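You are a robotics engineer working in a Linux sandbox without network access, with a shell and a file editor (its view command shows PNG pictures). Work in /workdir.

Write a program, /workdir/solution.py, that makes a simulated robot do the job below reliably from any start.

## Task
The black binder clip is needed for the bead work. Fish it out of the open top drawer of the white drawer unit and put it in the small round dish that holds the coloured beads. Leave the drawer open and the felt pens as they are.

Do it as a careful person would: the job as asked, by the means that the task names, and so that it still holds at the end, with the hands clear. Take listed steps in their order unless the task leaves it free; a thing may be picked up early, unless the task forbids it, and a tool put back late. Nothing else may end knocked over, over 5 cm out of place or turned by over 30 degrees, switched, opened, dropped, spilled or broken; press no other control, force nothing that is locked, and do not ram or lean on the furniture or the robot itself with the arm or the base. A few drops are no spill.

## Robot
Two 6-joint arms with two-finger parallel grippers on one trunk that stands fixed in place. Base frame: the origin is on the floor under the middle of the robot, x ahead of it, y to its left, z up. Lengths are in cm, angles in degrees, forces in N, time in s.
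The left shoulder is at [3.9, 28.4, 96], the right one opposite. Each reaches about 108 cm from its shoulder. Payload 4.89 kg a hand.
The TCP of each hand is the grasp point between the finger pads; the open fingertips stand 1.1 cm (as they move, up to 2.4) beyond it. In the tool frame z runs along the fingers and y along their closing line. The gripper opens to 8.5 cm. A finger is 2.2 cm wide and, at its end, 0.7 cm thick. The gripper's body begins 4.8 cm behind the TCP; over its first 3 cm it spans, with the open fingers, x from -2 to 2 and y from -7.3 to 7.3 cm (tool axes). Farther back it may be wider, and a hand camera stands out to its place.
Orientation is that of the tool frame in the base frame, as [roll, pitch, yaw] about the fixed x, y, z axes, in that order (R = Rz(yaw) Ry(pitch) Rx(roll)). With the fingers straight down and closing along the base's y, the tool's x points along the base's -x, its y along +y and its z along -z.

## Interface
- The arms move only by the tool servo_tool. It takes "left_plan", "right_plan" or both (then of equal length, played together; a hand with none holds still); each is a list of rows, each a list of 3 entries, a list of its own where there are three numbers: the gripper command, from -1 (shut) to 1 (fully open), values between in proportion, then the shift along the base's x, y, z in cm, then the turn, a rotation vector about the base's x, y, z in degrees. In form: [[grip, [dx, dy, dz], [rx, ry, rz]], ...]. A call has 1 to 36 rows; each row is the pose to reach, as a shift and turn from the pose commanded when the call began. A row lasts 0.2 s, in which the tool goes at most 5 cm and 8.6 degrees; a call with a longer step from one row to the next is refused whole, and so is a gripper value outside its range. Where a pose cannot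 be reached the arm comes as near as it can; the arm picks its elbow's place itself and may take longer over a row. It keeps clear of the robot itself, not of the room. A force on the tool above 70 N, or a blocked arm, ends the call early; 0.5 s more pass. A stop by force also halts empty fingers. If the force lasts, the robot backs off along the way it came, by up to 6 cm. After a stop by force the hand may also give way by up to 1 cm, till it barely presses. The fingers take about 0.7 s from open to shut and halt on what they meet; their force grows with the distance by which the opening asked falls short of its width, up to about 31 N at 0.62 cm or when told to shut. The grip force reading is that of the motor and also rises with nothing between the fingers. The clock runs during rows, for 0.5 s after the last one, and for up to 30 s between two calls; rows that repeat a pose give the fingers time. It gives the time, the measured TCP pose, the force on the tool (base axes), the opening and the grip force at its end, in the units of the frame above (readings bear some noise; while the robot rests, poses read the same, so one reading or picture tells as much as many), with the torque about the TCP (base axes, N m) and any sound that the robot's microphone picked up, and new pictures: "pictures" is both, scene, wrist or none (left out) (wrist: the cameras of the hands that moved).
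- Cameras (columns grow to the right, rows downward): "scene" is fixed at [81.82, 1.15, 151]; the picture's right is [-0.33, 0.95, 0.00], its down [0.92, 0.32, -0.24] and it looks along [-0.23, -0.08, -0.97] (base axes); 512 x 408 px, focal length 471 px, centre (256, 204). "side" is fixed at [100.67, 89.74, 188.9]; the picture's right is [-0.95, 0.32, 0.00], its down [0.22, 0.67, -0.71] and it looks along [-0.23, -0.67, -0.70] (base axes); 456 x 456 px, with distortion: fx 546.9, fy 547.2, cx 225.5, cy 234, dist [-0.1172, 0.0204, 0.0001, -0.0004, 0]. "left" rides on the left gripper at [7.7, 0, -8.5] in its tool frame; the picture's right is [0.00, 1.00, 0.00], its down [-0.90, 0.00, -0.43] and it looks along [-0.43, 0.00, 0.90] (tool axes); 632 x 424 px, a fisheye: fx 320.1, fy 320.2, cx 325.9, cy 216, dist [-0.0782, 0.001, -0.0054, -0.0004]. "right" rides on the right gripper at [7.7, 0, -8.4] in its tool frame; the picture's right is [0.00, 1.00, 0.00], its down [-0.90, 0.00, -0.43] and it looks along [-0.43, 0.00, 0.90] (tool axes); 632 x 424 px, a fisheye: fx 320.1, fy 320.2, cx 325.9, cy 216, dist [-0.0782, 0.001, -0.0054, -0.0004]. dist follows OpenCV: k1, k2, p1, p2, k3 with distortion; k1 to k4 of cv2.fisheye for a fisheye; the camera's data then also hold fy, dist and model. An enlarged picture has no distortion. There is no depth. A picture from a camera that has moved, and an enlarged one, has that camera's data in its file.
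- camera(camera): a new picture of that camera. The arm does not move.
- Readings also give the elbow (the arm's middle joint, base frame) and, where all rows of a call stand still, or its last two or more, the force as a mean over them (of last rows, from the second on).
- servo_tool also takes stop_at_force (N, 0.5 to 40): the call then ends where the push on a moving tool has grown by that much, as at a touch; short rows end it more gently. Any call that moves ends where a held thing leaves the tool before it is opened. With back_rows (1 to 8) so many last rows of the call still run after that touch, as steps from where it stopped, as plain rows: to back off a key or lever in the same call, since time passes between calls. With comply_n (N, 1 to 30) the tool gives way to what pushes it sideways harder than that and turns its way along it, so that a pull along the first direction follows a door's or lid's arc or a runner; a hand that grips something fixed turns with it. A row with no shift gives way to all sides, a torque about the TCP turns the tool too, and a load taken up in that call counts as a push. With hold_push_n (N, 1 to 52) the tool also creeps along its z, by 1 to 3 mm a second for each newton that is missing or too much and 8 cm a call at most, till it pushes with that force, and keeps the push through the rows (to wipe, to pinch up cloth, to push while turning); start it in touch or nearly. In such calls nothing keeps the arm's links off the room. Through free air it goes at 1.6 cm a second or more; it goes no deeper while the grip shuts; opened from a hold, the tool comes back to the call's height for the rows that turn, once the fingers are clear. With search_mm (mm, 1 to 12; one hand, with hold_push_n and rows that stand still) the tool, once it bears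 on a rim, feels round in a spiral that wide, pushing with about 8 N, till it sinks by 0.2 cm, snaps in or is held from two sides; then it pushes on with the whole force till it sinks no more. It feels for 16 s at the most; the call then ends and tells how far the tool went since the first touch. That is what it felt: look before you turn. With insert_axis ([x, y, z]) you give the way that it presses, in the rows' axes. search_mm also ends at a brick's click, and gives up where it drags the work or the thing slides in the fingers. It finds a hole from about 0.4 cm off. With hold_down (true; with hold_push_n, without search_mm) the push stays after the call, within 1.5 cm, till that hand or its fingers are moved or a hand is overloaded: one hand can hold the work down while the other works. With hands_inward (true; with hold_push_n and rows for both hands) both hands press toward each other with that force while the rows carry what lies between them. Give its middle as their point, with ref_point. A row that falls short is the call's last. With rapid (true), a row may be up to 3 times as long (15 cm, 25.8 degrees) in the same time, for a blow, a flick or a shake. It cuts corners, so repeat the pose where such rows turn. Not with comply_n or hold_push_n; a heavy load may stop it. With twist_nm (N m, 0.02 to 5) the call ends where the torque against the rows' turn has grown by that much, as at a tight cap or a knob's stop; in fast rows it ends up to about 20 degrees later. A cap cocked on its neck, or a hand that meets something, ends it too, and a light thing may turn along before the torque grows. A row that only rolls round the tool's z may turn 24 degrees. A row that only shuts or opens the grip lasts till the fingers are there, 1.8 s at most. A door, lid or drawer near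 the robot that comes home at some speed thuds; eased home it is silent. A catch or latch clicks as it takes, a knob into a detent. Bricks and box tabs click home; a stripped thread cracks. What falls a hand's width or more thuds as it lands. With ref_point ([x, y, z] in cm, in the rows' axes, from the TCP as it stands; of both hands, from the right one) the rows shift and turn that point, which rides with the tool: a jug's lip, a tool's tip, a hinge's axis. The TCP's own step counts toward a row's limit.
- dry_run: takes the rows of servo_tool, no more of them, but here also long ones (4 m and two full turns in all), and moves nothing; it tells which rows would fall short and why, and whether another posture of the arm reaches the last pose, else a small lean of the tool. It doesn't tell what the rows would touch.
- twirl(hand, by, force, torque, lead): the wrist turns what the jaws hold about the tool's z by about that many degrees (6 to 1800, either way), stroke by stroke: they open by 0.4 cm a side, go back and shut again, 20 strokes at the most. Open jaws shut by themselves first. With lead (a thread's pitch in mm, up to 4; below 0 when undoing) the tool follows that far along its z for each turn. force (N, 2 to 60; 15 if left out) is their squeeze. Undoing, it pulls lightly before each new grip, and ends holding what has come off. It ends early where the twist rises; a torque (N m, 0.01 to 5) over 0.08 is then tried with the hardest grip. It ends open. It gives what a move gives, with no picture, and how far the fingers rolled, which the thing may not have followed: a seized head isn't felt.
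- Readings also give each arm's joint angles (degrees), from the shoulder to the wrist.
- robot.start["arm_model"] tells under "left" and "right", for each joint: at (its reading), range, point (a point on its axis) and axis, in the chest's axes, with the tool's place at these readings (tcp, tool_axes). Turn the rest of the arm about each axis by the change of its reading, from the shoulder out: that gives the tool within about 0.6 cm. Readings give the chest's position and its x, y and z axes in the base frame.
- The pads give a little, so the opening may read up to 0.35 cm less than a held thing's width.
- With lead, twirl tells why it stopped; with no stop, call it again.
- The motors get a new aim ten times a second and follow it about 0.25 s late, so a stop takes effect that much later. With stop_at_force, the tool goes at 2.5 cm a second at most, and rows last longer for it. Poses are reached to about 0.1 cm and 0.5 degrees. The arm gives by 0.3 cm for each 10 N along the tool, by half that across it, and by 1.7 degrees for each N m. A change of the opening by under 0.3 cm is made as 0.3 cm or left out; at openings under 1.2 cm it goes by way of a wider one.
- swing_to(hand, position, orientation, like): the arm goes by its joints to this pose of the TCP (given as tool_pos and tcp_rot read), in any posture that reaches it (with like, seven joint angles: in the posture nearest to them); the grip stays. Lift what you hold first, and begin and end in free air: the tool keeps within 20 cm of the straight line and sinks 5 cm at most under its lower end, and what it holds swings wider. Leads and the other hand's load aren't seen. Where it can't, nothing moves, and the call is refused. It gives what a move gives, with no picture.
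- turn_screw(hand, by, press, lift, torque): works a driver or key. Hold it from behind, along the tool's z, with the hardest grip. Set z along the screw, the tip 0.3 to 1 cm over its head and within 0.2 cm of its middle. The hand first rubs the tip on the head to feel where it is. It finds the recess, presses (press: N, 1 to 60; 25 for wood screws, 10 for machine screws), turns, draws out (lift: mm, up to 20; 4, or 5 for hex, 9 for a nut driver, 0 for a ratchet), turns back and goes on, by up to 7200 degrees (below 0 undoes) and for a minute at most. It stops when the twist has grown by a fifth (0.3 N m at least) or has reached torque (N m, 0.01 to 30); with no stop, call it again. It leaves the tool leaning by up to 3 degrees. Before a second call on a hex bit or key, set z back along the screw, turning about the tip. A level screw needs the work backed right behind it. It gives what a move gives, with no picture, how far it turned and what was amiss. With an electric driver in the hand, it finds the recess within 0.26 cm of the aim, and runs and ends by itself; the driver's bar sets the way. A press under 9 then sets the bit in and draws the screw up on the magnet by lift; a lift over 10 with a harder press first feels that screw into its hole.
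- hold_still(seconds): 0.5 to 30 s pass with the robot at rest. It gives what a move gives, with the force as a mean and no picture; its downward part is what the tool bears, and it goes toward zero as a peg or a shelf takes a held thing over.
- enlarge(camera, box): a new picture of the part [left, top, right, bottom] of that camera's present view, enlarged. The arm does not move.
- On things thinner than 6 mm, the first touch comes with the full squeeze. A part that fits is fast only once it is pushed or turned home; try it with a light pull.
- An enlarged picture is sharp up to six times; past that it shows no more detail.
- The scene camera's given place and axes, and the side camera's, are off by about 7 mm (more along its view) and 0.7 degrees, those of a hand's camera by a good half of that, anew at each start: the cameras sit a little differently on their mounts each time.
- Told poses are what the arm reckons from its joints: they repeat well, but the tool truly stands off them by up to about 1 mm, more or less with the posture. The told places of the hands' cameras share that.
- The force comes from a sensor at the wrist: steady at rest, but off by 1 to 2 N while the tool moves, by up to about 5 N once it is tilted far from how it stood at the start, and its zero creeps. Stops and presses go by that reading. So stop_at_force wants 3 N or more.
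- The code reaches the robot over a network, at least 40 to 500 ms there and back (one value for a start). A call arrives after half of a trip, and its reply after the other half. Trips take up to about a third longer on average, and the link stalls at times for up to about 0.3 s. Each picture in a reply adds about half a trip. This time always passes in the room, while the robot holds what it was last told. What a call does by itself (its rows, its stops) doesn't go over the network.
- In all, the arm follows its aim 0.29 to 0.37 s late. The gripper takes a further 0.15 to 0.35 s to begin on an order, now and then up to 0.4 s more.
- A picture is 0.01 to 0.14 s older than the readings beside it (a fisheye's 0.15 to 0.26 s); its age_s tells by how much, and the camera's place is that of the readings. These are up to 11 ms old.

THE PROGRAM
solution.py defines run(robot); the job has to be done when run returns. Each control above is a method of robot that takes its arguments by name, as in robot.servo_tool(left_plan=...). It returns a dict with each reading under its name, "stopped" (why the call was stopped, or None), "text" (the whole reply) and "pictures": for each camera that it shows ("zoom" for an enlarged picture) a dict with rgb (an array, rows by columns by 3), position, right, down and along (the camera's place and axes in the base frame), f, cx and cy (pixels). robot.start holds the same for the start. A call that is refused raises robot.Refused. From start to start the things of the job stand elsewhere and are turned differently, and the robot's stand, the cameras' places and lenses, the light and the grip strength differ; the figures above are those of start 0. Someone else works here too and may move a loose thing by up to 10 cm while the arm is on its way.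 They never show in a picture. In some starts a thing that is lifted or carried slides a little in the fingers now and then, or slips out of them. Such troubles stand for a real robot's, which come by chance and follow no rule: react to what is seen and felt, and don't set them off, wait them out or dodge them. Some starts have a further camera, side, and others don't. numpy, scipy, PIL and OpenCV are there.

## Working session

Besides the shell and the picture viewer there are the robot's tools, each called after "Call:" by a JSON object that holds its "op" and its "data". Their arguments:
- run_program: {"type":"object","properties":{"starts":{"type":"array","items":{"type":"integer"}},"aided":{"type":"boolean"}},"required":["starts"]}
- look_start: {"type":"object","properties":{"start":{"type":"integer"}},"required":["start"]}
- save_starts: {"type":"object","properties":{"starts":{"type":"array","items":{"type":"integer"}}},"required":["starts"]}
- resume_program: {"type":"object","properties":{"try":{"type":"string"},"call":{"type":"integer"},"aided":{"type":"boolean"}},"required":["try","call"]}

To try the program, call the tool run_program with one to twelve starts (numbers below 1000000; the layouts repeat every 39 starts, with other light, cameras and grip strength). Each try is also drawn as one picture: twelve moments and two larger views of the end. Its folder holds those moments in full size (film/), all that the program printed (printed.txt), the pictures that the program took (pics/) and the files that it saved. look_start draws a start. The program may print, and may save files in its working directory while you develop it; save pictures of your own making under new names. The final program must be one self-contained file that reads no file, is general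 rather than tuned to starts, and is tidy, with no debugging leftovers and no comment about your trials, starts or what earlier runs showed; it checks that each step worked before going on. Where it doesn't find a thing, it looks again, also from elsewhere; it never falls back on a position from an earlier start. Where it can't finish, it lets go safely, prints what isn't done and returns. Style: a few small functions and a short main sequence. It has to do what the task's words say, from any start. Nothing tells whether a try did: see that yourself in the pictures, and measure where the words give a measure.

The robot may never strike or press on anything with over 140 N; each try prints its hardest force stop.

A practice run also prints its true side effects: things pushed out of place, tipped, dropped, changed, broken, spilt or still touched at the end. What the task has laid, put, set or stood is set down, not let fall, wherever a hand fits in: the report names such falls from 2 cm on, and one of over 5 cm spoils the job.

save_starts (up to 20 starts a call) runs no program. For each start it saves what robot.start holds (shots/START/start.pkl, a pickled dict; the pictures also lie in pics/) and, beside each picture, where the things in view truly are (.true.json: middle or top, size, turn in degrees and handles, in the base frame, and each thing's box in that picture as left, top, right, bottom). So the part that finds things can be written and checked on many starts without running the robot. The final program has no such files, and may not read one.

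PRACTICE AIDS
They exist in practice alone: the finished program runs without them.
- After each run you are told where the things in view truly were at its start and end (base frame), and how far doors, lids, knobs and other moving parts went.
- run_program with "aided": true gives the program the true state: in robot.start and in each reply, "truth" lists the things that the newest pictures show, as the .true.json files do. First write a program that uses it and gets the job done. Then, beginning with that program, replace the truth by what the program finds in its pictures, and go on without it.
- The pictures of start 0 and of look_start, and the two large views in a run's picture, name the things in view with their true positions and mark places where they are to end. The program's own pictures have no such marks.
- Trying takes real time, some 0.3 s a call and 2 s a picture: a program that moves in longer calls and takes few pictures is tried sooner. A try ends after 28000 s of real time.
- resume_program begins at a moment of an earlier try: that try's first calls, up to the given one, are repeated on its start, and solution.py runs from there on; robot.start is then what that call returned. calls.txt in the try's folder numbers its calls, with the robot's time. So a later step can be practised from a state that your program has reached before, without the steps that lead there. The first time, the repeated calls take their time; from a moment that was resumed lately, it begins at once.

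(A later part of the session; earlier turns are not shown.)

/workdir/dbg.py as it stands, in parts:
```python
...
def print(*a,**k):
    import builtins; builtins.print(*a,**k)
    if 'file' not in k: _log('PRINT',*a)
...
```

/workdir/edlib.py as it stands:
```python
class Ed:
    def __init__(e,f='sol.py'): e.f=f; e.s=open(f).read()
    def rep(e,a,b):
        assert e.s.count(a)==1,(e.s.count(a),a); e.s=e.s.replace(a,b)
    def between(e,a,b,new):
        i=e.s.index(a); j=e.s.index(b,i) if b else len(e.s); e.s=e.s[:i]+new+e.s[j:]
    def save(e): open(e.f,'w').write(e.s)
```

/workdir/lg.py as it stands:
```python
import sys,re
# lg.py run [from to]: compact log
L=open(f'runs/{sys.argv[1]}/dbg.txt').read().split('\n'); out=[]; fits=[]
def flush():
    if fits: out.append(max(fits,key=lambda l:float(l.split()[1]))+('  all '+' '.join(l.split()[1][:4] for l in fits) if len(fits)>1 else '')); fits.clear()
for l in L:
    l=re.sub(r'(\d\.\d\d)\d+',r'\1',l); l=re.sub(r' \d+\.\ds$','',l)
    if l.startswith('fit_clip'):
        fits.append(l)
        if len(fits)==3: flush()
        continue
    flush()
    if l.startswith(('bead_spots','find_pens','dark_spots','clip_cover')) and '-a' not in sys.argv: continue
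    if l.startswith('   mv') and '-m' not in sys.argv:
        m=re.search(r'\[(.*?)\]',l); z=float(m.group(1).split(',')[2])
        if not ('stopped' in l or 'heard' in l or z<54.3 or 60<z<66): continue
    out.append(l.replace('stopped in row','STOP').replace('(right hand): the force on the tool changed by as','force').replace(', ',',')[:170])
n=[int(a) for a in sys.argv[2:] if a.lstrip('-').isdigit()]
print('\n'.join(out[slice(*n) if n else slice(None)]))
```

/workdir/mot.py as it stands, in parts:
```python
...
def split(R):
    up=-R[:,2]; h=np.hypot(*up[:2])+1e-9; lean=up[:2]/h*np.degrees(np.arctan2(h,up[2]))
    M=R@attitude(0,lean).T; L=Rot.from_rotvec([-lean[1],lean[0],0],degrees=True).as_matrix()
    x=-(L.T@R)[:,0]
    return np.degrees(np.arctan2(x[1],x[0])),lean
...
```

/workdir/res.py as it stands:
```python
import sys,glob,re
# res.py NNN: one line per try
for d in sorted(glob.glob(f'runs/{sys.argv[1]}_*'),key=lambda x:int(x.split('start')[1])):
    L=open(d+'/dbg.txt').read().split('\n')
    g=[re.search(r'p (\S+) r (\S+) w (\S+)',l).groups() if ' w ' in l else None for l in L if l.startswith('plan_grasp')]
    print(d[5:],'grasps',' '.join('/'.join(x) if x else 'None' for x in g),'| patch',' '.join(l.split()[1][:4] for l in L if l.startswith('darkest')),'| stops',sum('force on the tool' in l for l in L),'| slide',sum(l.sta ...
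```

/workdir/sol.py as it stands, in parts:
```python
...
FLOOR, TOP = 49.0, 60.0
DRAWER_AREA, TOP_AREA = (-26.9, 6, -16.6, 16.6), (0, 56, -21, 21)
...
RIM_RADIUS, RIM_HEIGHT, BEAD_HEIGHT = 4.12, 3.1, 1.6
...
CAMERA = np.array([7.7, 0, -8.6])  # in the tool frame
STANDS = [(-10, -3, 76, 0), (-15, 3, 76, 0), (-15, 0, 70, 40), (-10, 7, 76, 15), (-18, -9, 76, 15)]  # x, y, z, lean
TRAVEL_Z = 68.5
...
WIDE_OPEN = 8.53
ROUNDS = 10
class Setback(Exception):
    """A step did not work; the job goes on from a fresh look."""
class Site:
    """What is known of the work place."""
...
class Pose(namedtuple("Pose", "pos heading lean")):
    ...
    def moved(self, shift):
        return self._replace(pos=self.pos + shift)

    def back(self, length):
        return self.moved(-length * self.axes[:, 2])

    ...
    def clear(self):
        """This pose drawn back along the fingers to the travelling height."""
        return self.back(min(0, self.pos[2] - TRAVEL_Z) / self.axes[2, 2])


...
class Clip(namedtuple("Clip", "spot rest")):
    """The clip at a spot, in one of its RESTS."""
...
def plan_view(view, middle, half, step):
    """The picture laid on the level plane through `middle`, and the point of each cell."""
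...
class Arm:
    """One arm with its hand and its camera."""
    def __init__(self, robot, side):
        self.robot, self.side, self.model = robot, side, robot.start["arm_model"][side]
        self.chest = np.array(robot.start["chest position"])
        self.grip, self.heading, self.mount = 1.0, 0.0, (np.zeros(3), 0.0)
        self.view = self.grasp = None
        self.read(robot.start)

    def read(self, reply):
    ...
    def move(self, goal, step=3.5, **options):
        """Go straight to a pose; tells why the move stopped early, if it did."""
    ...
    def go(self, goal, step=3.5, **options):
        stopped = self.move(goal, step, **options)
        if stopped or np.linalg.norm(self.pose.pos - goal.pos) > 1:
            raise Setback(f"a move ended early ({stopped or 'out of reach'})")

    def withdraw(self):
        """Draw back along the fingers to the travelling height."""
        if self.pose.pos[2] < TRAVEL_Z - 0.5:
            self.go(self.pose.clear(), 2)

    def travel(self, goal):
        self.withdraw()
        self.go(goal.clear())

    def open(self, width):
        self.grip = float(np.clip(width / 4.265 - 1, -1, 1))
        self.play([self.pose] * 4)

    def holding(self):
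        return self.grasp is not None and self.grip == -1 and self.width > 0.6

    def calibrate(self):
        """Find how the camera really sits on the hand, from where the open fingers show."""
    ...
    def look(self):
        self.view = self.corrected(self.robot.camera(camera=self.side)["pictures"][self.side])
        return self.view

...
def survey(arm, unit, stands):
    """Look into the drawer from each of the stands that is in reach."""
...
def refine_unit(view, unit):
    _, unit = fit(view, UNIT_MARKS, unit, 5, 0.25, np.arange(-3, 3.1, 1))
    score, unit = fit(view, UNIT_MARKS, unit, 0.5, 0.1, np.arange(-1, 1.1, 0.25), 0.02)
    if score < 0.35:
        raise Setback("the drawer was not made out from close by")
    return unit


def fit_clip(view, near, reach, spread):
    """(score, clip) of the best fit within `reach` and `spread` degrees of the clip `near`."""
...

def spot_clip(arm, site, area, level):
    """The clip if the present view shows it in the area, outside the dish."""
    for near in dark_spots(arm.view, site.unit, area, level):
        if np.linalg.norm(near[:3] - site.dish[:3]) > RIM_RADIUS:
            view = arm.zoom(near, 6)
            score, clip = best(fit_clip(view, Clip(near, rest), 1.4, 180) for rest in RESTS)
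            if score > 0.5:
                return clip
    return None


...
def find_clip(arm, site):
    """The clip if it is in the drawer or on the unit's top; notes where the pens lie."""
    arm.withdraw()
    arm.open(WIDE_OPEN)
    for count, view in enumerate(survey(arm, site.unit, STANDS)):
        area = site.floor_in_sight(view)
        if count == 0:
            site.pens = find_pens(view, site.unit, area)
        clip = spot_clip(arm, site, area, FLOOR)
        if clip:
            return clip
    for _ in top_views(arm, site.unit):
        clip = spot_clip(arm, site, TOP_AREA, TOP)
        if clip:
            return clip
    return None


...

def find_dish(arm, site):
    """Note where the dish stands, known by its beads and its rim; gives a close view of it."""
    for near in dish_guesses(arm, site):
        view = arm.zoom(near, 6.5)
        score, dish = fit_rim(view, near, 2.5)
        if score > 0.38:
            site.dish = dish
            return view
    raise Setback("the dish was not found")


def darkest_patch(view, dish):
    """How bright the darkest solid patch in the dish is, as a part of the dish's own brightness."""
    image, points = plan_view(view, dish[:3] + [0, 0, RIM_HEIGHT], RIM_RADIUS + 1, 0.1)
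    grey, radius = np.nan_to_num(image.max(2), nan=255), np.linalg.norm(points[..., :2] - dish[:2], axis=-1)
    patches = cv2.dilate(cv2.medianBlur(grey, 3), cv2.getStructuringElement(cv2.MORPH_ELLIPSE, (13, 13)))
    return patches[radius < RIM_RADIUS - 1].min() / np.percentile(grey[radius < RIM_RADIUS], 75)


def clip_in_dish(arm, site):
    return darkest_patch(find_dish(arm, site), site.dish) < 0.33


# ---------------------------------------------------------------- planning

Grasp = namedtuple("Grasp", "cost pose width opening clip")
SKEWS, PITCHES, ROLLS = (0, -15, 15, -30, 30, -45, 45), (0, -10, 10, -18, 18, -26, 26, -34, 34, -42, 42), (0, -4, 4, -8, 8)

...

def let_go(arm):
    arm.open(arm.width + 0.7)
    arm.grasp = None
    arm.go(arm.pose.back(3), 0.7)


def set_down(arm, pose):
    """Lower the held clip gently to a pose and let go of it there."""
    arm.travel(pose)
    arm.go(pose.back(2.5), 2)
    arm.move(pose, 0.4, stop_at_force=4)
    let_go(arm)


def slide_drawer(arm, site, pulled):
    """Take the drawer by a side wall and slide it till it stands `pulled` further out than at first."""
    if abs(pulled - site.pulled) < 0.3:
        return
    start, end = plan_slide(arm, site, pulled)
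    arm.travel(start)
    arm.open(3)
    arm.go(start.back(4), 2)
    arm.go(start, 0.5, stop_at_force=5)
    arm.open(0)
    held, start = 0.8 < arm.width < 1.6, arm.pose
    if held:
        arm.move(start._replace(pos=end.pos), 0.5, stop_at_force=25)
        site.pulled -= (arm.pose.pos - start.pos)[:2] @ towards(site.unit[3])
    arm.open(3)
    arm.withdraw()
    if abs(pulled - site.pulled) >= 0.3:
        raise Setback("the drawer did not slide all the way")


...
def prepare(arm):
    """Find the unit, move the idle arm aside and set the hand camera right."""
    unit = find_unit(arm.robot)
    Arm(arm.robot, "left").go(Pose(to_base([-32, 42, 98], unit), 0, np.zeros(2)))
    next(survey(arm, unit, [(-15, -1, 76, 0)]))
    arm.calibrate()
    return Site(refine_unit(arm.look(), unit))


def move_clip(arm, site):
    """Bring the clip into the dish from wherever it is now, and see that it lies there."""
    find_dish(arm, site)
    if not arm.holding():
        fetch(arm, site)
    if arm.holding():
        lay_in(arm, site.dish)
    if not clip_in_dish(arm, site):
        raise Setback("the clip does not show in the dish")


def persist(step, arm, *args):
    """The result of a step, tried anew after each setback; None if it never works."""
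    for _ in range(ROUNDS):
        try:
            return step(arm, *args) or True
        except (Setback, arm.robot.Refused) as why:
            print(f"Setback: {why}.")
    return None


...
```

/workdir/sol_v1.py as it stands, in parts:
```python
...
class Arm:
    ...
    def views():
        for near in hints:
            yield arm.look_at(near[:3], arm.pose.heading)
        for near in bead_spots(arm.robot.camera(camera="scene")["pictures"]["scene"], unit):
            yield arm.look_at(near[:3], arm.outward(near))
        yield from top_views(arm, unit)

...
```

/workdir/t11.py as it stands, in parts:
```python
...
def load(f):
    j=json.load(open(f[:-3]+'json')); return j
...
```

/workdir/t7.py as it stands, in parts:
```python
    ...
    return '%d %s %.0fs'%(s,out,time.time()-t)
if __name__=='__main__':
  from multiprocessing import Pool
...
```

Call:
{"op": "run_program", "data": {"starts": [3,4,14,22,12], "aided": true}}

```text
start 3: the program ran to its end; ended at 558 s after 574 calls; force stops 0; side effects: none; picture: runs/015_start3/film.png
truly, at the start (base frame, cm): binder clip middle [45.7, -58.1, 49.9], turned 82.0 degrees; bead dish top [68.9, -84.6, 60.4], turned 40.0 degrees; top drawer unit drawer middle [50.1, -43.0, 50.3], slid to 30.0 (shut 0.0, open 45.5); eraser middle [91.2, -29.0, 75.6], turned -105.0 degrees; brown felt pen cap middle [49.8, -42.0, 49.5], turned 145.0 degrees
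truly, at the end (base frame, cm): binder clip middle [69.1, -84.6, 62.4], turned 109.0 degrees; bead dish top [68.9, -84.6, 60.4], turned 40.0 degrees; eraser middle [91.2, -29.0, 75.6], turned -105.0 degrees; cover of the winter sticker book middle [75.7, -55.8, 61.0], turned to -0.0 degrees (shut 0.0, open 183.0); brown felt pen middle [53.1, -38.5, 49.5], turned 147.0 degrees; winter sticker book middle [75.7, -55.8, 60.5], turned -131.0 degrees; teal felt pen middle [50.9, -36.4, 49.5], turned 147.0 degrees; purple felt pen middle [48.8, -34.3, 49.5], turned 147.0 degrees; top drawer unit drawer middle [50.0, -42.9, 50.3], slid to 30.06 (shut 0.0, open 45.5); orange felt pen middle [46.7, -32.1, 49.5], turned 147.0 degrees; sticky notes middle [98.3, -37.5, 75.5], turned -127.0 degrees; brown felt pen cap middle [49.7, -42.0, 49.5], turned 145.0 degrees; teal felt pen cap middle [47.6, -39.8, 49.5], turned 145.0 degrees; pink felt pen middle [44.6, -30.0, 49.5], turned 147.0 degrees; purple felt pen cap middle [45.5, -37.7, 49.5], turned 145.0 degrees; orange felt pen cap middle [43.4, -35.6, 49.5], turned 145.0 degrees
truly, parts that move: top drawer unit drawer slides from 0 (shut) to 455 (open) mm: 300 at the start, 300 to 421.5 on the way, 300.6 at the end; cover of the winter sticker book turns from 0 (shut) to 183 (open) degrees: -0 at the start, -0 to -0 on the way, -0 at the end; middle drawer unit drawer slides from 0 (shut) to 455 (open) mm: 0 at the start, 0 to 0 on the way, 0 at the end; pedal bin lid turns from 0 (shut) to 94 (open) degrees: -0 at the start, -0 to -0 on the way, -0 at the end
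Setback: the clip does not show in the dish.
Setback: the clip is no longer where it was seen.
Setback: the clip does not show in the dish.
Setback: the clip does not show in the dish.
Setback: the clip does not show in the dish.
Setback: the clip does not show in the dish.
Setback: the clip does not show in the dish.
Setback: the clip does not show in the dish.
Setback: the clip does not show in the dish.
Setback: the clip does not show in the dish.
Not done: the clip is not in the dish.

start 4: the program ran to its end; ended at 59 s after 50 calls; force stops 0; side effects: none; picture: runs/015_start4/film.png
truly, at the start (base frame, cm): binder clip middle [56.4, -3.9, 49.9], turned -90.0 degrees; bead dish top [87.2, -10.0, 60.4], turned -124.0 degrees; eraser middle [90.0, 44.0, 75.6], turned -60.0 degrees; pink felt pen middle [57.8, 10.3, 49.5], turned -168.0 degrees; orange felt pen middle [60.8, 10.3, 49.5], turned -168.0 degrees; purple felt pen middle [63.8, 10.3, 49.5], turned -168.0 degrees; teal felt pen middle [66.8, 10.3, 49.5], turned -168.0 degrees; brown felt pen middle [69.8, 10.3, 49.5], turned -168.0 degrees; wooden bead middle [86.3, -11.3, 61.0], turned -124.0 degrees; pink felt pen cap middle [57.9, 5.5, 49.5], turned -170.0 degrees; orange felt pen cap middle [60.9, 5.5, 49.5], turned -170.0 degrees; wooden bead middle [85.7, -9.6, 61.0], turned -124.0 degrees; purple felt pen cap middle [63.9, 5.5, 49.5], turned -170.0 degrees
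truly, at the end (base frame, cm): binder clip middle [87.5, -10.1, 62.3], turned -129.0 degrees; bead dish top [87.4, -10.1, 60.4], turned -125.0 degrees; bead dish middle [87.4, -10.1, 61.6], turned -125.0 degrees; wooden bead middle [88.8, -9.6, 61.0], turned -125.0 degrees; wooden bead middle [87.3, -8.5, 61.1], turned -125.0 degrees; wooden bead middle [88.3, -11.3, 61.0], turned -125.0 degrees; wooden bead middle [85.9, -9.6, 61.0], turned -125.0 degrees; wooden bead middle [86.5, -11.4, 61.0], turned -125.0 degrees; cover of the winter sticker book middle [98.0, 14.0, 61.0], turned to -0.0 degrees (shut 0.0, open 183.0); winter sticker book middle [98.0, 14.0, 60.5], turned -86.0 degrees; top drawer unit drawer middle [70.8, 5.0, 50.3], slid to 30.0 (shut 0.0, open 45.5); brown felt pen cap middle [69.9, 5.5, 49.5], turned -170.0 degrees; teal felt pen cap middle [66.9, 5.5, 49.5], turned -170.0 degrees; white washi tape middle [122.0, 3.0, 60.7], turned -50.0 degrees; brown washi tape middle [124.0, -4.0, 60.7], turned -31.0 degrees; brown felt pen middle [69.8, 10.3, 49.5], turned -168.0 degrees
truly, parts that move: top drawer unit drawer slides from 0 (shut) to 455 (open) mm: 300 at the start, 300 to 300 on the way, 300 at the end; cover of the winter sticker book turns from 0 (shut) to 183 (open) degrees: -0 at the start, -0 to -0 on the way, -0 at the end

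start 14: the program ran to its end; ended at 86 s after 64 calls; force stops 0; side effects: none; picture: runs/015_start14/film.png
truly, at the start (base frame, cm): binder clip middle [63.7, -9.2, 49.9], turned 76.0 degrees; bead dish top [87.0, -0.4, 60.4], turned 145.0 degrees; eraser middle [90.0, 44.0, 75.6], turned -60.0 degrees; orange felt pen middle [60.8, 10.3, 49.5], turned -168.0 degrees; pink felt pen middle [57.8, 10.3, 49.5], turned -168.0 degrees; purple felt pen middle [63.8, 10.3, 49.5], turned -168.0 degrees; teal felt pen middle [66.8, 10.3, 49.5], turned -168.0 degrees; brown felt pen middle [69.8, 10.3, 49.5], turned -168.0 degrees; orange felt pen cap middle [60.9, 5.5, 49.5], turned -170.0 degrees; pink felt pen cap middle [57.9, 5.5, 49.5], turned -170.0 degrees; purple felt pen cap middle [63.9, 5.5, 49.5], turned -170.0 degrees; teal felt pen cap middle [66.9, 5.5, 49.5], turned -170.0 degrees; top drawer unit drawer middle [70.8, 5.0, 50.3], slid to 30.0 (shut 0.0, open 45.5); brown felt pen cap middle [69.9, 5.5, 49.5], turned -170.0 degrees; wooden bead middle [85.7, 0.5, 61.0], turned 145.0 degrees; wooden bead middle [85.8, -1.4, 61.0], turned 145.0 degrees
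truly, at the end (base frame, cm): binder clip middle [86.5, -0.9, 62.3], turned 75.0 degrees; bead dish top [86.9, -0.4, 60.4], turned 143.0 degrees; bead dish middle [86.9, -0.4, 61.6], turned 143.0 degrees; wooden bead middle [85.6, -1.3, 61.0], turned 143.0 degrees; wooden bead middle [85.7, 0.6, 61.0], turned 142.0 degrees; wooden bead middle [87.4, -1.9, 61.0], turned 143.0 degrees; wooden bead middle [87.4, 1.0, 61.0], turned 143.0 degrees; wooden bead middle [88.5, -0.5, 61.0], turned 143.0 degrees; cover of the winter sticker book middle [98.0, 14.0, 61.0], turned to -0.0 degrees (shut 0.0, open 183.0); winter sticker book middle [98.0, 14.0, 60.5], turned -86.0 degrees; top drawer unit drawer middle [70.8, 5.0, 50.3], slid to 30.0 (shut 0.0, open 45.5); brown felt pen cap middle [69.9, 5.5, 49.5], turned -170.0 degrees; teal felt pen cap middle [66.9, 5.5, 49.5], turned -170.0 degrees; brown felt pen middle [69.8, 10.3, 49.5], turned -168.0 degrees; purple felt pen cap middle [63.9, 5.5, 49.5], turned -170.0 degrees; teal felt pen middle [66.8, 10.3, 49.5], turned -168.0 degrees
truly, parts that move: top drawer unit drawer slides from 0 (shut) to 455 (open) mm: 300 at the start, 300 to 300 on the way, 300 at the end; cover of the winter sticker book turns from 0 (shut) to 183 (open) degrees: -0 at the start, -0 to -0 on the way, -0 at the end
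Setback: the fingers did not close on the clip as planned.

start 22: the program ran to its end; ended at 69 s after 60 calls; force stops 0; side effects: none; picture: runs/015_start22/film.png
truly, at the start (base frame, cm): binder clip middle [70.1, -13.1, 49.9], turned 36.0 degrees; bead dish top [85.8, -6.4, 60.4], turned -36.0 degrees; eraser middle [90.0, 39.0, 75.6], turned -60.0 degrees; sticky notes middle [101.0, 38.0, 75.5], turned -82.0 degrees; teal felt pen middle [66.8, 5.3, 49.5], turned -168.0 degrees; brown felt pen middle [69.8, 5.3, 49.5], turned -168.0 degrees; purple felt pen middle [63.8, 5.3, 49.5], turned -168.0 degrees; orange felt pen middle [60.8, 5.3, 49.5], turned -168.0 degrees; pink felt pen middle [57.8, 5.3, 49.5], turned -168.0 degrees; wooden bead middle [85.3, -4.9, 61.0], turned -36.0 degrees; cover of the winter sticker book middle [98.0, 9.0, 61.0], turned to -0.0 degrees (shut 0.0, open 183.0); planner cover middle [95.0, 53.4, 76.6], turned to -0.0 degrees (shut 0.0, open 178.0); winter sticker book middle [98.0, 9.0, 60.5], turned -86.0 degrees; wooden bead middle [84.2, -6.4, 61.0], turned -36.0 degrees; top drawer unit drawer middle [70.8, 0.0, 50.3], slid to 30.0 (shut 0.0, open 45.5); disc-bound planner middle [95.0, 54.3, 76.0], turned -90.0 degrees
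truly, at the end (base frame, cm): binder clip middle [85.6, -6.2, 62.3], turned 45.0 degrees; bead dish top [85.8, -6.4, 60.4], turned -36.0 degrees; bead dish middle [85.8, -6.4, 61.6], turned -36.0 degrees; wooden bead middle [87.1, -5.5, 61.0], turned -36.0 degrees; wooden bead middle [87.1, -7.4, 61.0], turned -36.0 degrees; wooden bead middle [85.3, -4.9, 61.0], turned -36.0 degrees; wooden bead middle [85.3, -7.9, 61.0], turned -36.0 degrees; wooden bead middle [84.2, -6.4, 61.0], turned -36.0 degrees; cover of the winter sticker book middle [98.0, 9.0, 61.0], turned to -0.0 degrees (shut 0.0, open 183.0); winter sticker book middle [98.0, 9.0, 60.5], turned -86.0 degrees; top drawer unit drawer middle [70.8, 0.0, 50.3], slid to 30.0 (shut 0.0, open 45.5); brown felt pen cap middle [69.9, 0.5, 49.5], turned -170.0 degrees; brown felt pen middle [69.8, 5.3, 49.5], turned -168.0 degrees; teal felt pen cap middle [66.9, 0.5, 49.5], turned -170.0 degrees; teal felt pen middle [66.8, 5.3, 49.5], turned -168.0 degrees; purple felt pen cap middle [63.9, 0.5, 49.5], turned -170.0 degrees
truly, parts that move: cover of the winter sticker book turns from 0 (shut) to 183 (open) degrees: -0 at the start, -0 to -0 on the way, -0 at the end; planner cover turns from 0 (shut) to 178 (open) degrees: -0 at the start, -0 to -0 on the way, -0 at the end; top drawer unit drawer slides from 0 (shut) to 455 (open) mm: 300 at the start, 300 to 300 on the way, 300 at the end
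Setback: the clip is no longer where it was seen.

start 12: the program ran to its end; ended at 96 s after 64 calls; force stops 0; side effects: none; picture: runs/015_start12/film.png
truly, at the start (base frame, cm): binder clip middle [74.4, 10.7, 49.9], turned -156.0 degrees; bead dish top [87.9, -7.4, 60.4], turned -65.0 degrees; eraser middle [90.0, 44.0, 75.6], turned -60.0 degrees; planner cover middle [95.0, 58.4, 76.6], turned to -0.0 degrees (shut 0.0, open 178.0); sticky notes middle [101.0, 43.0, 75.5], turned -82.0 degrees; disc-bound planner middle [95.0, 59.3, 76.0], turned -90.0 degrees; scrap of backing paper middle [76.0, 72.0, 75.1], its own corners [[74.4, 74.5, 75.2], [73.1, 72.7, 75.2], [77.6, 69.5, 75.3], [78.9, 71.3, 75.3]], 100% lying open; scrap of backing paper middle [73.5, 76.5, 75.1], its own corners [[71.5, 78.1, 75.2], [72.4, 74.2, 75.2], [75.5, 74.9, 75.1], [74.7, 78.8, 75.1]], 100% lying open
truly, at the end (base frame, cm): binder clip middle [87.8, -7.7, 62.3], turned -156.0 degrees; bead dish top [87.7, -7.4, 60.4], turned -64.0 degrees; bead dish middle [87.7, -7.4, 61.6], turned -64.0 degrees; wooden bead middle [89.3, -7.2, 61.0], turned -64.0 degrees; wooden bead middle [88.0, -5.9, 61.0], turned -64.0 degrees; wooden bead middle [88.4, -8.8, 61.0], turned -64.0 degrees; wooden bead middle [86.4, -6.7, 61.0], turned -64.0 degrees; wooden bead middle [86.6, -8.5, 61.0], turned -64.0 degrees; cover of the winter sticker book middle [98.0, 14.0, 61.0], turned to -0.0 degrees (shut 0.0, open 183.0); winter sticker book middle [98.0, 14.0, 60.5], turned -86.0 degrees; top drawer unit drawer middle [70.8, 5.0, 50.3], slid to 30.0 (shut 0.0, open 45.5); brown felt pen cap middle [69.9, 5.5, 49.5], turned -170.0 degrees; white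 washi tape middle [122.0, 3.0, 60.7], turned -50.0 degrees; teal felt pen cap middle [66.9, 5.5, 49.5], turned -170.0 degrees; brown felt pen middle [69.8, 10.3, 49.5], turned -168.0 degrees; purple felt pen cap middle [63.9, 5.5, 49.5], turned -170.0 degrees
truly, parts that move: planner cover turns from 0 (shut) to 178 (open) degrees: -0 at the start, -0 to -0 on the way, -0 at the end; top drawer unit drawer slides from 0 (shut) to 455 (open) mm: 300 at the start, 300 to 300 on the way, 300 at the end; cover of the winter sticker book turns from 0 (shut) to 183 (open) degrees: -0 at the start, -0 to -0 on the way, -0 at the end
Setback: a move ended early (stopped in row 6 (right hand): the held thing left the tool; the commanded pose is now the measured one).
```

```bash
cd /workdir && python3 res.py 015; python3 lg.py 015_start3 0 75 | grep -v "fit_clip 0.[12]"; for s in 4 14 22 12; do echo == $s; python3 lg.py 015_start$s 2 | grep -v "fit_clip 0.[12]"; done
```

```text
015_start3 grasps None 34/4/3.23 -42/0/1.3 | patch 0.36 0.4 0.39 0.38 0.39 0.39 0.4 0.36 0.4 | stops 0 | slide 2
015_start4 grasps 18/0/3.2 | patch 0.33 | stops 0 | slide 0
015_start12 grasps -10/0/2.0 26/4/3.23 | patch 0.23 | stops 0 | slide 0
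015_start14 grasps 0/0/2.0 -10/0/2.0 | patch 0.17 | stops 0 | slide 0
015_start22 grasps 0/0/1.22 -34/-4/3.2 | patch 0.24 | stops 0 | slide 0
find_unit [54.55,-49.1,0.0,-43.84]
refine_unit [57.15,-49.6,0.0,-44.59]
fit_rim 0.83 [69.04,-84.56,60.0,0.0]
fit_clip 0.77 flat [47.64, -58.19, 49.0, 83.0] | true [47.4, -58.34, 49.9] 82.0 0  all 0.77 0.38 0.37
plan_grasp None
   dry right hand would fall short: row 4,5 (row 4: the arm would meet the robot's body; short by 2.7 cm and 0.0 deg
plan_slide [64.25,-32.44,55.2] [55.7,-24.01,55.2] [0.0,-0.0]
fit_clip 0.76 flat [38.96, -49.67, 49.0, 83.0] | true [38.8, -49.74, 49.9] 82.0 0  all 0.76 0.43 0.43
plan_grasp [41.03,-49.74,51.87] h 353 p 34 r 4 w 3.23 op 4.52 gap 1.37 c 2.75
fit_clip 0.81 flat [38.76, -49.62, 49.0, 81.0] | true [38.8, -49.74, 49.9] 82.0 0
   mv t 67.8 [40.78,-49.67,51.85] w 4.52 F [0.1,0.1,0.2] 
   mv t 69.9 [40.78,-49.66,51.86] w 3.23 F [0.7,0.2,0.2] 
plan_release [71.22,-83.02,65.55] 35.98 [25.2,23.4]
fit_rim 0.47 [68.89,-84.41,60.0,0.0]
   mv t 83.2 [71.06,-82.92,65.59] w 3.23 F [0.1,-0.3,-0.5] 
fit_rim 0.52 [68.94,-84.41,60.0,0.0]
   mv t 85.7 [71.06,-82.92,65.6] w 3.88 F [-0.4,-0.1,0.0] 
fit_rim 0.74 [68.99,-84.56,60.0,0.0]
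darkest_patch 0.36
PRINT Setback: the clip does not show in the dish.
fit_rim 0.72 [69.04,-84.56,60.0,0.0]
fit_clip 0.30 on_its_en [69.9, -39.11, 49.0, 68.0] | true [70.73, -84.04, 62.4] 109.0 7  all 0.28 0.28 0.30
fit_clip 0.34 flat [76.54, -62.76, 60.0, 52.0] | true [70.73, -84.04, 62.4] 109.0 7  all 0.34 0.31 0.30
fit_clip 0.31 flat [70.69, -46.96, 60.0, -26.0] | true [70.73, -84.04, 62.4] 109.0 7  all 0.31 0.18 0.28
fit_clip 0.31 flat [82.79, -54.81, 60.0, 136.0] | true [70.73, -84.04, 62.4] 109.0 7  all 0.31 0.28 0.20
fit_clip 0.40 on_its_ba [64.99, -53.71, 60.0, -45.0] | true [70.73, -84.04, 62.4] 109.0 7  all 0.28 0.40 0.34
fit_clip 0.40 flat [76.64, -62.26, 60.0, -41.0] | true [70.73, -84.04, 62.4] 109.0 7  all 0.40 0.30 0.27
fit_clip 0.44 flat [82.69, -55.11, 60.0, 142.0] | true [70.73, -84.04, 62.4] 109.0 7  all 0.44 0.28 0.40
fit_clip 0.50 on_its_ba [75.24, -60.06, 60.0, -132.0] | true [70.73, -84.04, 62.4] 109.0 7  all 0.28 0.50 0.34
plan_grasp [74.91,-59.76,65.04] h -42 p -42 r 0 w 1.3 op 2.5 gap 2.52 c 3.05
PRINT Setback: the clip is no longer where it was seen.
fit_rim 0.83 [69.04,-84.56,60.0,0.0]
fit_clip 0.30 on_its_en [69.95, -39.11, 49.0, 68.0] | true [70.73, -84.04, 62.4] 109.0 7  all 0.27 0.18 0.30
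fit_clip 0.34 flat [66.5, -40.36, 49.0, 48.0] | true [70.73, -84.04, 62.4] 109.0 7  all 0.34 0.28 0.21
fit_clip 0.34 flat [76.49, -62.76, 60.0, 52.0] | true [70.73, -84.04, 62.4] 109.0 7  all 0.34 0.27 0.18
fit_clip 0.31 flat [70.69, -46.96, 60.0, -27.0] | true [70.73, -84.04, 62.4] 109.0 7  all 0.31 0.18 0.30
fit_clip 0.30 flat [82.79, -54.81, 60.0, 136.0] | true [70.73, -84.04, 62.4] 109.0 7  all 0.30 0.28 0.21
fit_clip 0.34 on_its_en [66.49, -50.66, 60.0, -34.0] | true [70.73, -84.04, 62.4] 109.0 7  all 0.20 0.23 0.34
fit_clip 0.40 on_its_ba [64.99, -53.66, 60.0, -45.0] | true [70.73, -84.04, 62.4] 109.0 7  all 0.31 0.40 0.31
fit_clip 0.40 flat [76.64, -62.26, 60.0, -41.0] | true [70.73, -84.04, 62.4] 109.0 7  all 0.40 0.37 0.40
fit_clip 0.43 flat [82.69, -55.11, 60.0, 142.0] | true [70.73, -84.04, 62.4] 109.0 7  all 0.43 0.28 0.40
fit_clip 0.37 on_its_ba [76.99, -58.21, 60.0, 50.0] | true [70.73, -84.04, 62.4] 109.0 7  all 0.27 0.37 0.31
fit_clip 0.41 on_its_ba [75.89, -62.86, 60.0, 139.0] | true [70.73, -84.04, 62.4] 109.0 7  all 0.38 0.41 0.33
fit_clip 0.31 flat [78.79, -59.31, 60.0, 50.0] | true [70.73, -84.04, 62.4] 109.0 7  all 0.31 0.21 0.31
fit_rim 0.85 [68.99,-84.56,60.0,0.0]
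darkest_patch 0.4
PRINT Setback: the clip does not show in the dish.
fit_rim 0.83 [68.99,-84.56,60.0,0.0]
== 4
find_unit [81.68,4.5,0.0,-0.5]
refine_unit [80.18,5.0,0.0,-0.25]
== 14
find_unit [80.73,4.84,0.0,-0.81]
refine_unit [80.18,4.94,0.0,-0.31]
== 22
find_unit [81.06,-0.1,0.0,-0.81]
refine_unit [80.21,-0.15,0.0,-0.56]
== 12
find_unit [81.49,4.48,0.0,-0.9]
refine_unit [80.29,5.03,0.0,0.1]
```

```bash
cd /workdir && rm -f m.png && cat > t12.py <<'E'
import pickle,glob,sys,numpy as np,cv2
from sol import *
def dishviews(pat):
  out=[]
  for f in sorted(sum([glob.glob(f'runs/{p}*/views.pkl') for p in pat],[])):
    L=pickle.load(open(f,'rb')); seen=set()
    for n,v,a,r,T in L:
        if n=='fit_rim' and r[0]>0.35 and a[1]>2:
            c=T.get('binder clip'); inn=bool(c and c['centre'][2]>60 and np.linalg.norm(np.array(c['centre'][:2])-r[1][:2])<4)
            if inn in seen or (c and c['centre'][2]>64): continue
            seen.add(inn); out.append((f[5:-10],inn,dict(v,rgb=v['rgb'].astype(np.float32)),r[1],c))
  return out
if __name__=='__main__':
  ims=[]
  for f,inn,v,d,c in dishviews(sys.argv[1:]):
    im,_=plan_view(v,d[:3]+[0,0,2.5],5.5,0.05); im=np.nan_to_num(im).astype(np.uint8)[...,::-1].copy()
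    sc,cl=fit_clip(v,Clip(d+[0,0,1.4,0],'flat'),2.2,180)
    cv2.putText(im,f+' %d %.2f %.2f'%(inn,sc,darkest_patch(v,d)),(3,12),0,.4,(0,0,255),1); ims.append(im)
  while len(ims)%6: ims.append(0*ims[0])
  cv2.imwrite('m.png',np.vstack([np.hstack(ims[i:i+6]) for i in range(0,len(ims),6)]))
E
python3 t12.py 013 015; for s in 4 14 22 12; do echo == $s; python3 lg.py 015_start$s 2 99| grep -v "fit_clip 0.[12]"; done
```

```text
== 4
fit_rim 0.85 [87.03,-9.97,60.0,0.0]
fit_clip 0.63 flat [54.26, -3.8, 49.0, -91.0] | true [54.68, -3.9, 49.9] -90.0 0  all 0.63 0.54 0.43
plan_grasp [55.96,-3.83,51.71] h -1 p 18 r 0 w 3.2 op 4.4 gap 0.95 c 2.33
   mv t 27.0 [58.73,-3.85,60.25] w 8.51 F [-0.5,1.0,-0.1] 
fit_clip 0.76 flat [54.16, -3.8, 49.0, -88.0] | true [54.68, -3.9, 49.9] -90.0 0
   mv t 29.7 [58.74,-3.86,60.25] w 4.4 F [-0.3,0.7,-0.3] 
   mv t 34.0 [55.88,-3.78,51.73] w 4.36 F [-0.4,1.2,-0.1] 
   mv t 36.0 [55.87,-3.78,51.74] w 3.19 F [-0.4,0.6,-0.1] 
plan_release [87.5,-10.28,64.41] -38.43 [14.06,-11.4]
fit_rim 0.5 [86.98,-9.82,60.0,0.0]
   mv t 47.9 [87.45,-10.13,64.45] w 3.19 F [-0.9,1.0,-0.4] 
fit_rim 0.47 [87.23,-9.87,60.0,0.0]
   mv t 50.4 [87.47,-10.16,64.37] w 3.87 F [-0.2,1.5,-0.5] 
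fit_rim 0.75 [87.18,-10.12,60.0,0.0]
darkest_patch 0.33

== 14
fit_rim 0.81 [86.93,-0.41,60.0,0.0]
fit_clip 0.72 flat [65.08, -9.6, 49.0, 75.0] | true [65.37, -9.62, 49.9] 76.0 0  all 0.72 0.44 0.31
plan_grasp [65.45,-7.58,51.56] h 75 p 0 r 0 w 2.0 op 3.27 gap 1.32 c 2.65
fit_clip 0.62 flat [65.13, -9.6, 49.0, 76.0] | true [65.37, -9.62, 49.9] 76.0 0
   mv t 32.2 [65.5,-7.64,51.5] w 3.27 F [0.1,-0.3,0.7] 
   mv t 34.4 [65.49,-7.64,51.5] w 0.0 F [-0.1,-0.4,0.7] 
   mv t 36.6 [65.5,-7.64,51.5] w 3.27 F [-0.1,-0.4,0.6] 
PRINT Setback: the fingers did not close on the clip as planned.
fit_rim 0.51 [86.78,-0.41,60.0,0.0]
fit_clip 0.86 flat [71.57, -6.95, 49.0, 76.0] | true [71.78, -6.99, 49.9] 77.0 0  all 0.86 0.34 0.36
plan_grasp [71.82,-5.29,51.72] h 76 p -10 r 0 w 2.0 op 3.27 gap 1.56 c 2.77
fit_clip 0.79 flat [71.62, -6.7, 49.0, 76.0] | true [71.78, -6.99, 49.9] 77.0 0
   mv t 62.6 [71.83,-5.03,51.75] w 3.23 F [0.1,-0.5,0.8] 
   mv t 64.6 [71.83,-5.03,51.77] w 2.28 F [0.1,-0.5,1.2] 
plan_release [87.73,0.09,65.13] 77.24 [-2.11,-9.77]
fit_rim 0.50 [86.83,-0.16,60.0,0.0]
   mv t 75.8 [87.8,0.38,65.06] w 2.28 F [0.6,0.0,0.7] 
fit_rim 0.55 [86.63,-0.21,60.0,0.0]
   mv t 78.4 [87.8,0.38,65.06] w 3.0 F [0.1,-0.2,0.2] 
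fit_rim 0.50 [86.73,-0.46,60.0,0.0]
darkest_patch 0.17

== 22
fit_rim 0.81 [85.66,-6.48,60.0,0.0]
fit_clip 0.81 flat [70.83, -14.5, 49.0, 37.0] | true [71.11, -14.49, 49.9] 36.0 0  all 0.81 0.38 0.38
plan_grasp [68.79,-11.78,51.58] h 307 p 0 r 0 w 1.22 op 2.5 gap 0.74 c 4.53
PRINT Setback: the clip is no longer where it was seen.
fit_rim 0.81 [85.66,-6.48,60.0,0.0]
fit_clip 0.81 flat [76.44, -6.3, 49.0, 36.0] | true [76.64, -6.37, 49.9] 37.0 0  all 0.81 0.37 0.38
plan_grasp [75.31,-5.05,51.87] h 306 p -34 r -4 w 3.2 op 4.51 gap 1.3 c 2.0
fit_clip 0.72 flat [76.54, -6.15, 49.0, 38.0] | true [76.64, -6.37, 49.9] 37.0 0
   mv t 45.7 [75.45,-4.94,51.85] w 4.52 F [0.2,0.7,-0.6] 
   mv t 47.8 [75.45,-4.93,51.86] w 3.2 F [0.3,0.7,-0.4] 
plan_release [85.49,-6.48,64.53] -45.96 [-26.7,21.67]
fit_rim 0.74 [85.61,-6.18,60.0,0.0]
   mv t 58.7 [85.43,-6.18,64.55] w 3.2 F [-0.7,0.0,0.0] 
fit_rim 0.37 [85.51,-6.08,60.0,0.0]
   mv t 60.9 [85.43,-6.18,64.55] w 3.88 F [-0.2,0.1,0.2] 
fit_rim 0.76 [85.66,-6.53,60.0,0.0]
darkest_patch 0.24

== 12
fit_rim 0.83 [87.79,-7.42,60.0,0.0]
fit_clip 0.81 flat [73.74, 12.31, 49.0, -156.0] | true [73.7, 12.27, 49.9] -156.0 0  all 0.81 0.41 0.36
plan_grasp [75.33,12.84,51.72] h 24 p -10 r 0 w 2.0 op 3.27 gap 2.0 c 2.66
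fit_clip 0.75 flat [73.69, 12.31, 49.0, -156.0] | true [73.7, 12.27, 49.9] -156.0 0
   mv t 34.3 [75.32,12.93,51.74] w 3.28 F [-0.4,-0.4,0.1] 
   mv t 36.5 [75.33,12.93,51.76] w 2.27 F [-0.3,-0.4,0.3] 
   mv t 38.3 [73.62,12.21,61.45] w 0.0 F [-0.2,-0.8,-1.2] STOP 6 (right hand): the held thing left the tool; the comma
PRINT Setback: a move ended early (STOP 6 (right hand): the held thing left the tool; the commanded pose is now the measured one).
fit_rim 0.62 [87.74,-7.42,60.0,0.0]
fit_clip 0.83 flat [74.81, 10.36, 49.0, -155.0] | true [74.75, 10.25, 49.9] -154.0 0  all 0.83 0.37 0.43
plan_grasp [74.37,10.94,51.91] h 115 p 26 r 4 w 3.23 op 4.52 gap 0.92 c 2.6
fit_clip 0.85 flat [74.61, 10.11, 49.0, -154.0] | true [74.75, 10.25, 49.9] -154.0 0
   mv t 67.4 [74.09,10.73,51.9] w 4.51 F [-0.3,-1.7,-0.9] 
   mv t 69.5 [74.08,10.74,51.92] w 3.23 F [-0.4,-1.6,-0.4] 
plan_release [86.9,-5.8,64.8] 112.93 [-13.65,22.48]
fit_rim 0.51 [87.74,-7.42,60.0,0.0]
   mv t 82.5 [86.92,-5.8,64.8] w 3.2 F [0.1,-1.9,-0.7] 
fit_rim 0.55 [87.74,-7.42,60.0,0.0]
   mv t 85.4 [86.9,-5.8,64.78] w 3.87 F [0.0,-1.8,-0.7] 
fit_rim 0.74 [87.59,-7.42,60.0,0.0]
darkest_patch 0.23
```

View /workdir/m.png

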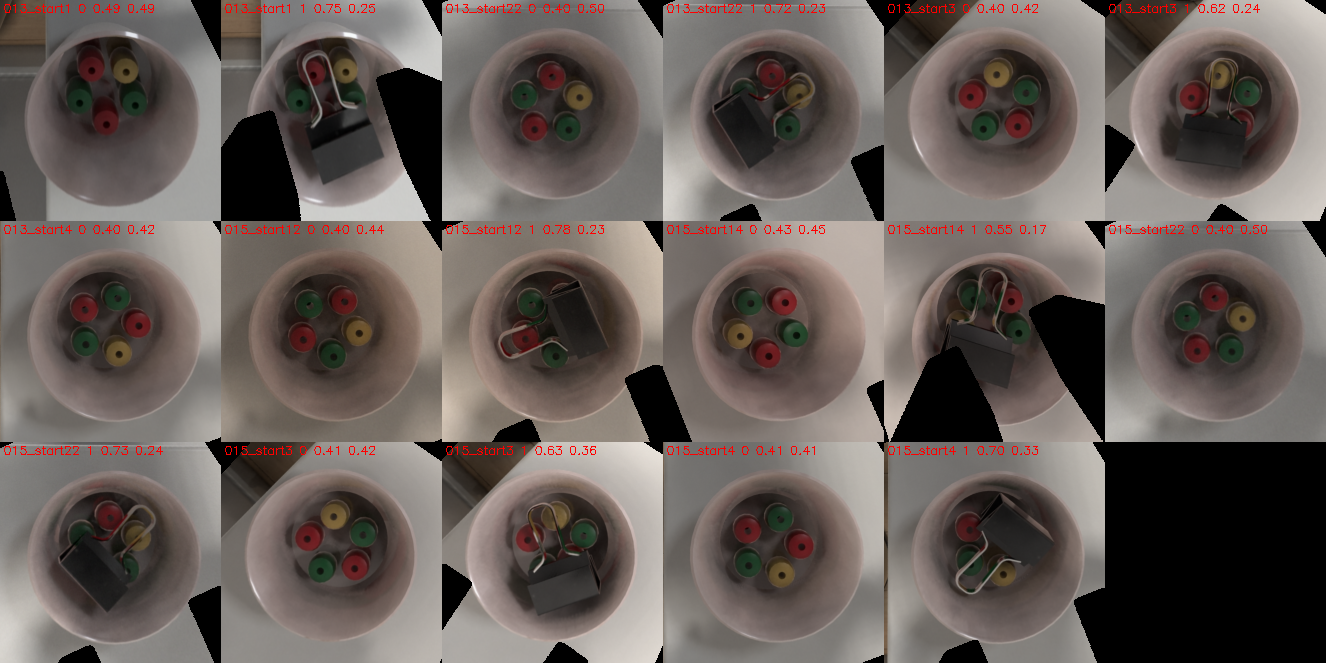

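```bash
cd /workdir && cat > ed.py <<'E'
from edlib import Ed
e=Ed()
e.rep('self.read(robot.start)','self.read(robot.hold_still(seconds=0.5))')
e.rep('def spot_clip(arm, site, area, level):','def spot_clip(arm, site, area, level, least):')
e.rep('            if score > 0.5:\n','            if score > least:\n')
e.rep('spot_clip(arm, site, area, FLOOR)','spot_clip(arm, site, area, FLOOR, 0.5)')
e.rep('spot_clip(arm, site, TOP_AREA, TOP)','spot_clip(arm, site, TOP_AREA, TOP, 0.6)')
e.between('def clip_in_dish','# ---------------------------------------------------------------- planning','''def clip_in_dish(arm, site):
    """Whether the dish shows the clip's outline on the beads, or its black body."""
    view = find_dish(arm, site)
    score, _ = fit_clip(view, Clip(site.dish + [0, 0, BEAD_HEIGHT - 0.2, 0], "flat"), 2.2, 180)
    return score > 0.55 or darkest_patch(view, site.dish) < 0.3


''')
e.rep('''    arm.withdraw()
    arm.open(WIDE_OPEN)
    for count''','''    for count''')
e.rep('''    def open(self, width):''','''    def rest(self):
        """Come up to the travelling height, with the fingers wide open unless they hold the clip."""
        self.withdraw()
        if not self.holding() and self.grip < 1:
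            self.open(WIDE_OPEN)

    def open(self, width):''')
e.between('def let_go','def slide_drawer','''def let_go(arm):
    arm.open(arm.width + 0.7)
    arm.grasp = None
    arm.go(arm.pose.back(3), 0.7)
    arm.rest()


def put_back(arm):
    """Set the held clip down where it was taken."""
    pose = arm.grasp.pose
    arm.travel(pose)
    arm.go(pose.back(3), 2)
    arm.move(pose, 0.3, stop_at_force=4)
    let_go(arm)


''')
e.rep('''    arm.open(3)
    arm.withdraw()
''','''    arm.open(3)
    arm.rest()
''')
e.rep('''    arm.move(pose, 0.4, stop_at_force=4)
    sight_dish''','''    arm.move(pose, 0.3, stop_at_force=4)
    sight_dish''')
e.between('    next(survey(','def move_clip','''    for _ in survey(arm, unit, STANDS[1:]):
        arm.calibrate()
        return Site(refine_unit(arm.look(), unit))
    raise Setback("the drawer is out of reach")


''')
e.rep('(-15, 3, 76, 0)','(-15, 0, 76, 0)')
e.rep('''    find_dish(arm, site)
    if not arm.holding():''','''    arm.rest()
    find_dish(arm, site)
    if not arm.holding():''')
e.between('def persist',None,'''def stand_clear(arm):
    """Let go of everything and lift the hand well clear."""
    if arm.holding():
        put_back(arm)
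    arm.rest()
    arm.move(arm.pose.moved([0, 0, max(0, TRAVEL_Z + 12 - arm.pose.pos[2])]))


def persist(step, arm, *args):
    """The result of a step, tried anew after each setback; None if it never works."""
    for _ in range(ROUNDS):
        try:
            return step(arm, *args) or True
        except (Setback, arm.robot.Refused) as why:
            print(f"Setback: {why}.")
    return None


def run(robot):
    arm = Arm(robot, "right")
    site = persist(prepare, arm)
    if not site or not persist(move_clip, arm, site):
        print("Not done: the clip was not seen to lie in the dish.")
    persist(stand_clear, arm)
    if site and site.pulled:
        if not persist(slide_drawer, arm, site, 0):
            print("Not done: the drawer stands further out than it did.")
        persist(stand_clear, arm)
''')
e.save()
e=Ed('res.py')
e.rep("'| stops'","'| fits',' '.join(l.split()[1][:4] for l in L if l.startswith('fit_clip') and ' 61.4' in l),'| stops'")
e.save()
E
python3 ed.py && cat sol.py dbg.py > solution.py && python3 -c "import sol"
```

```text
(no output)
```

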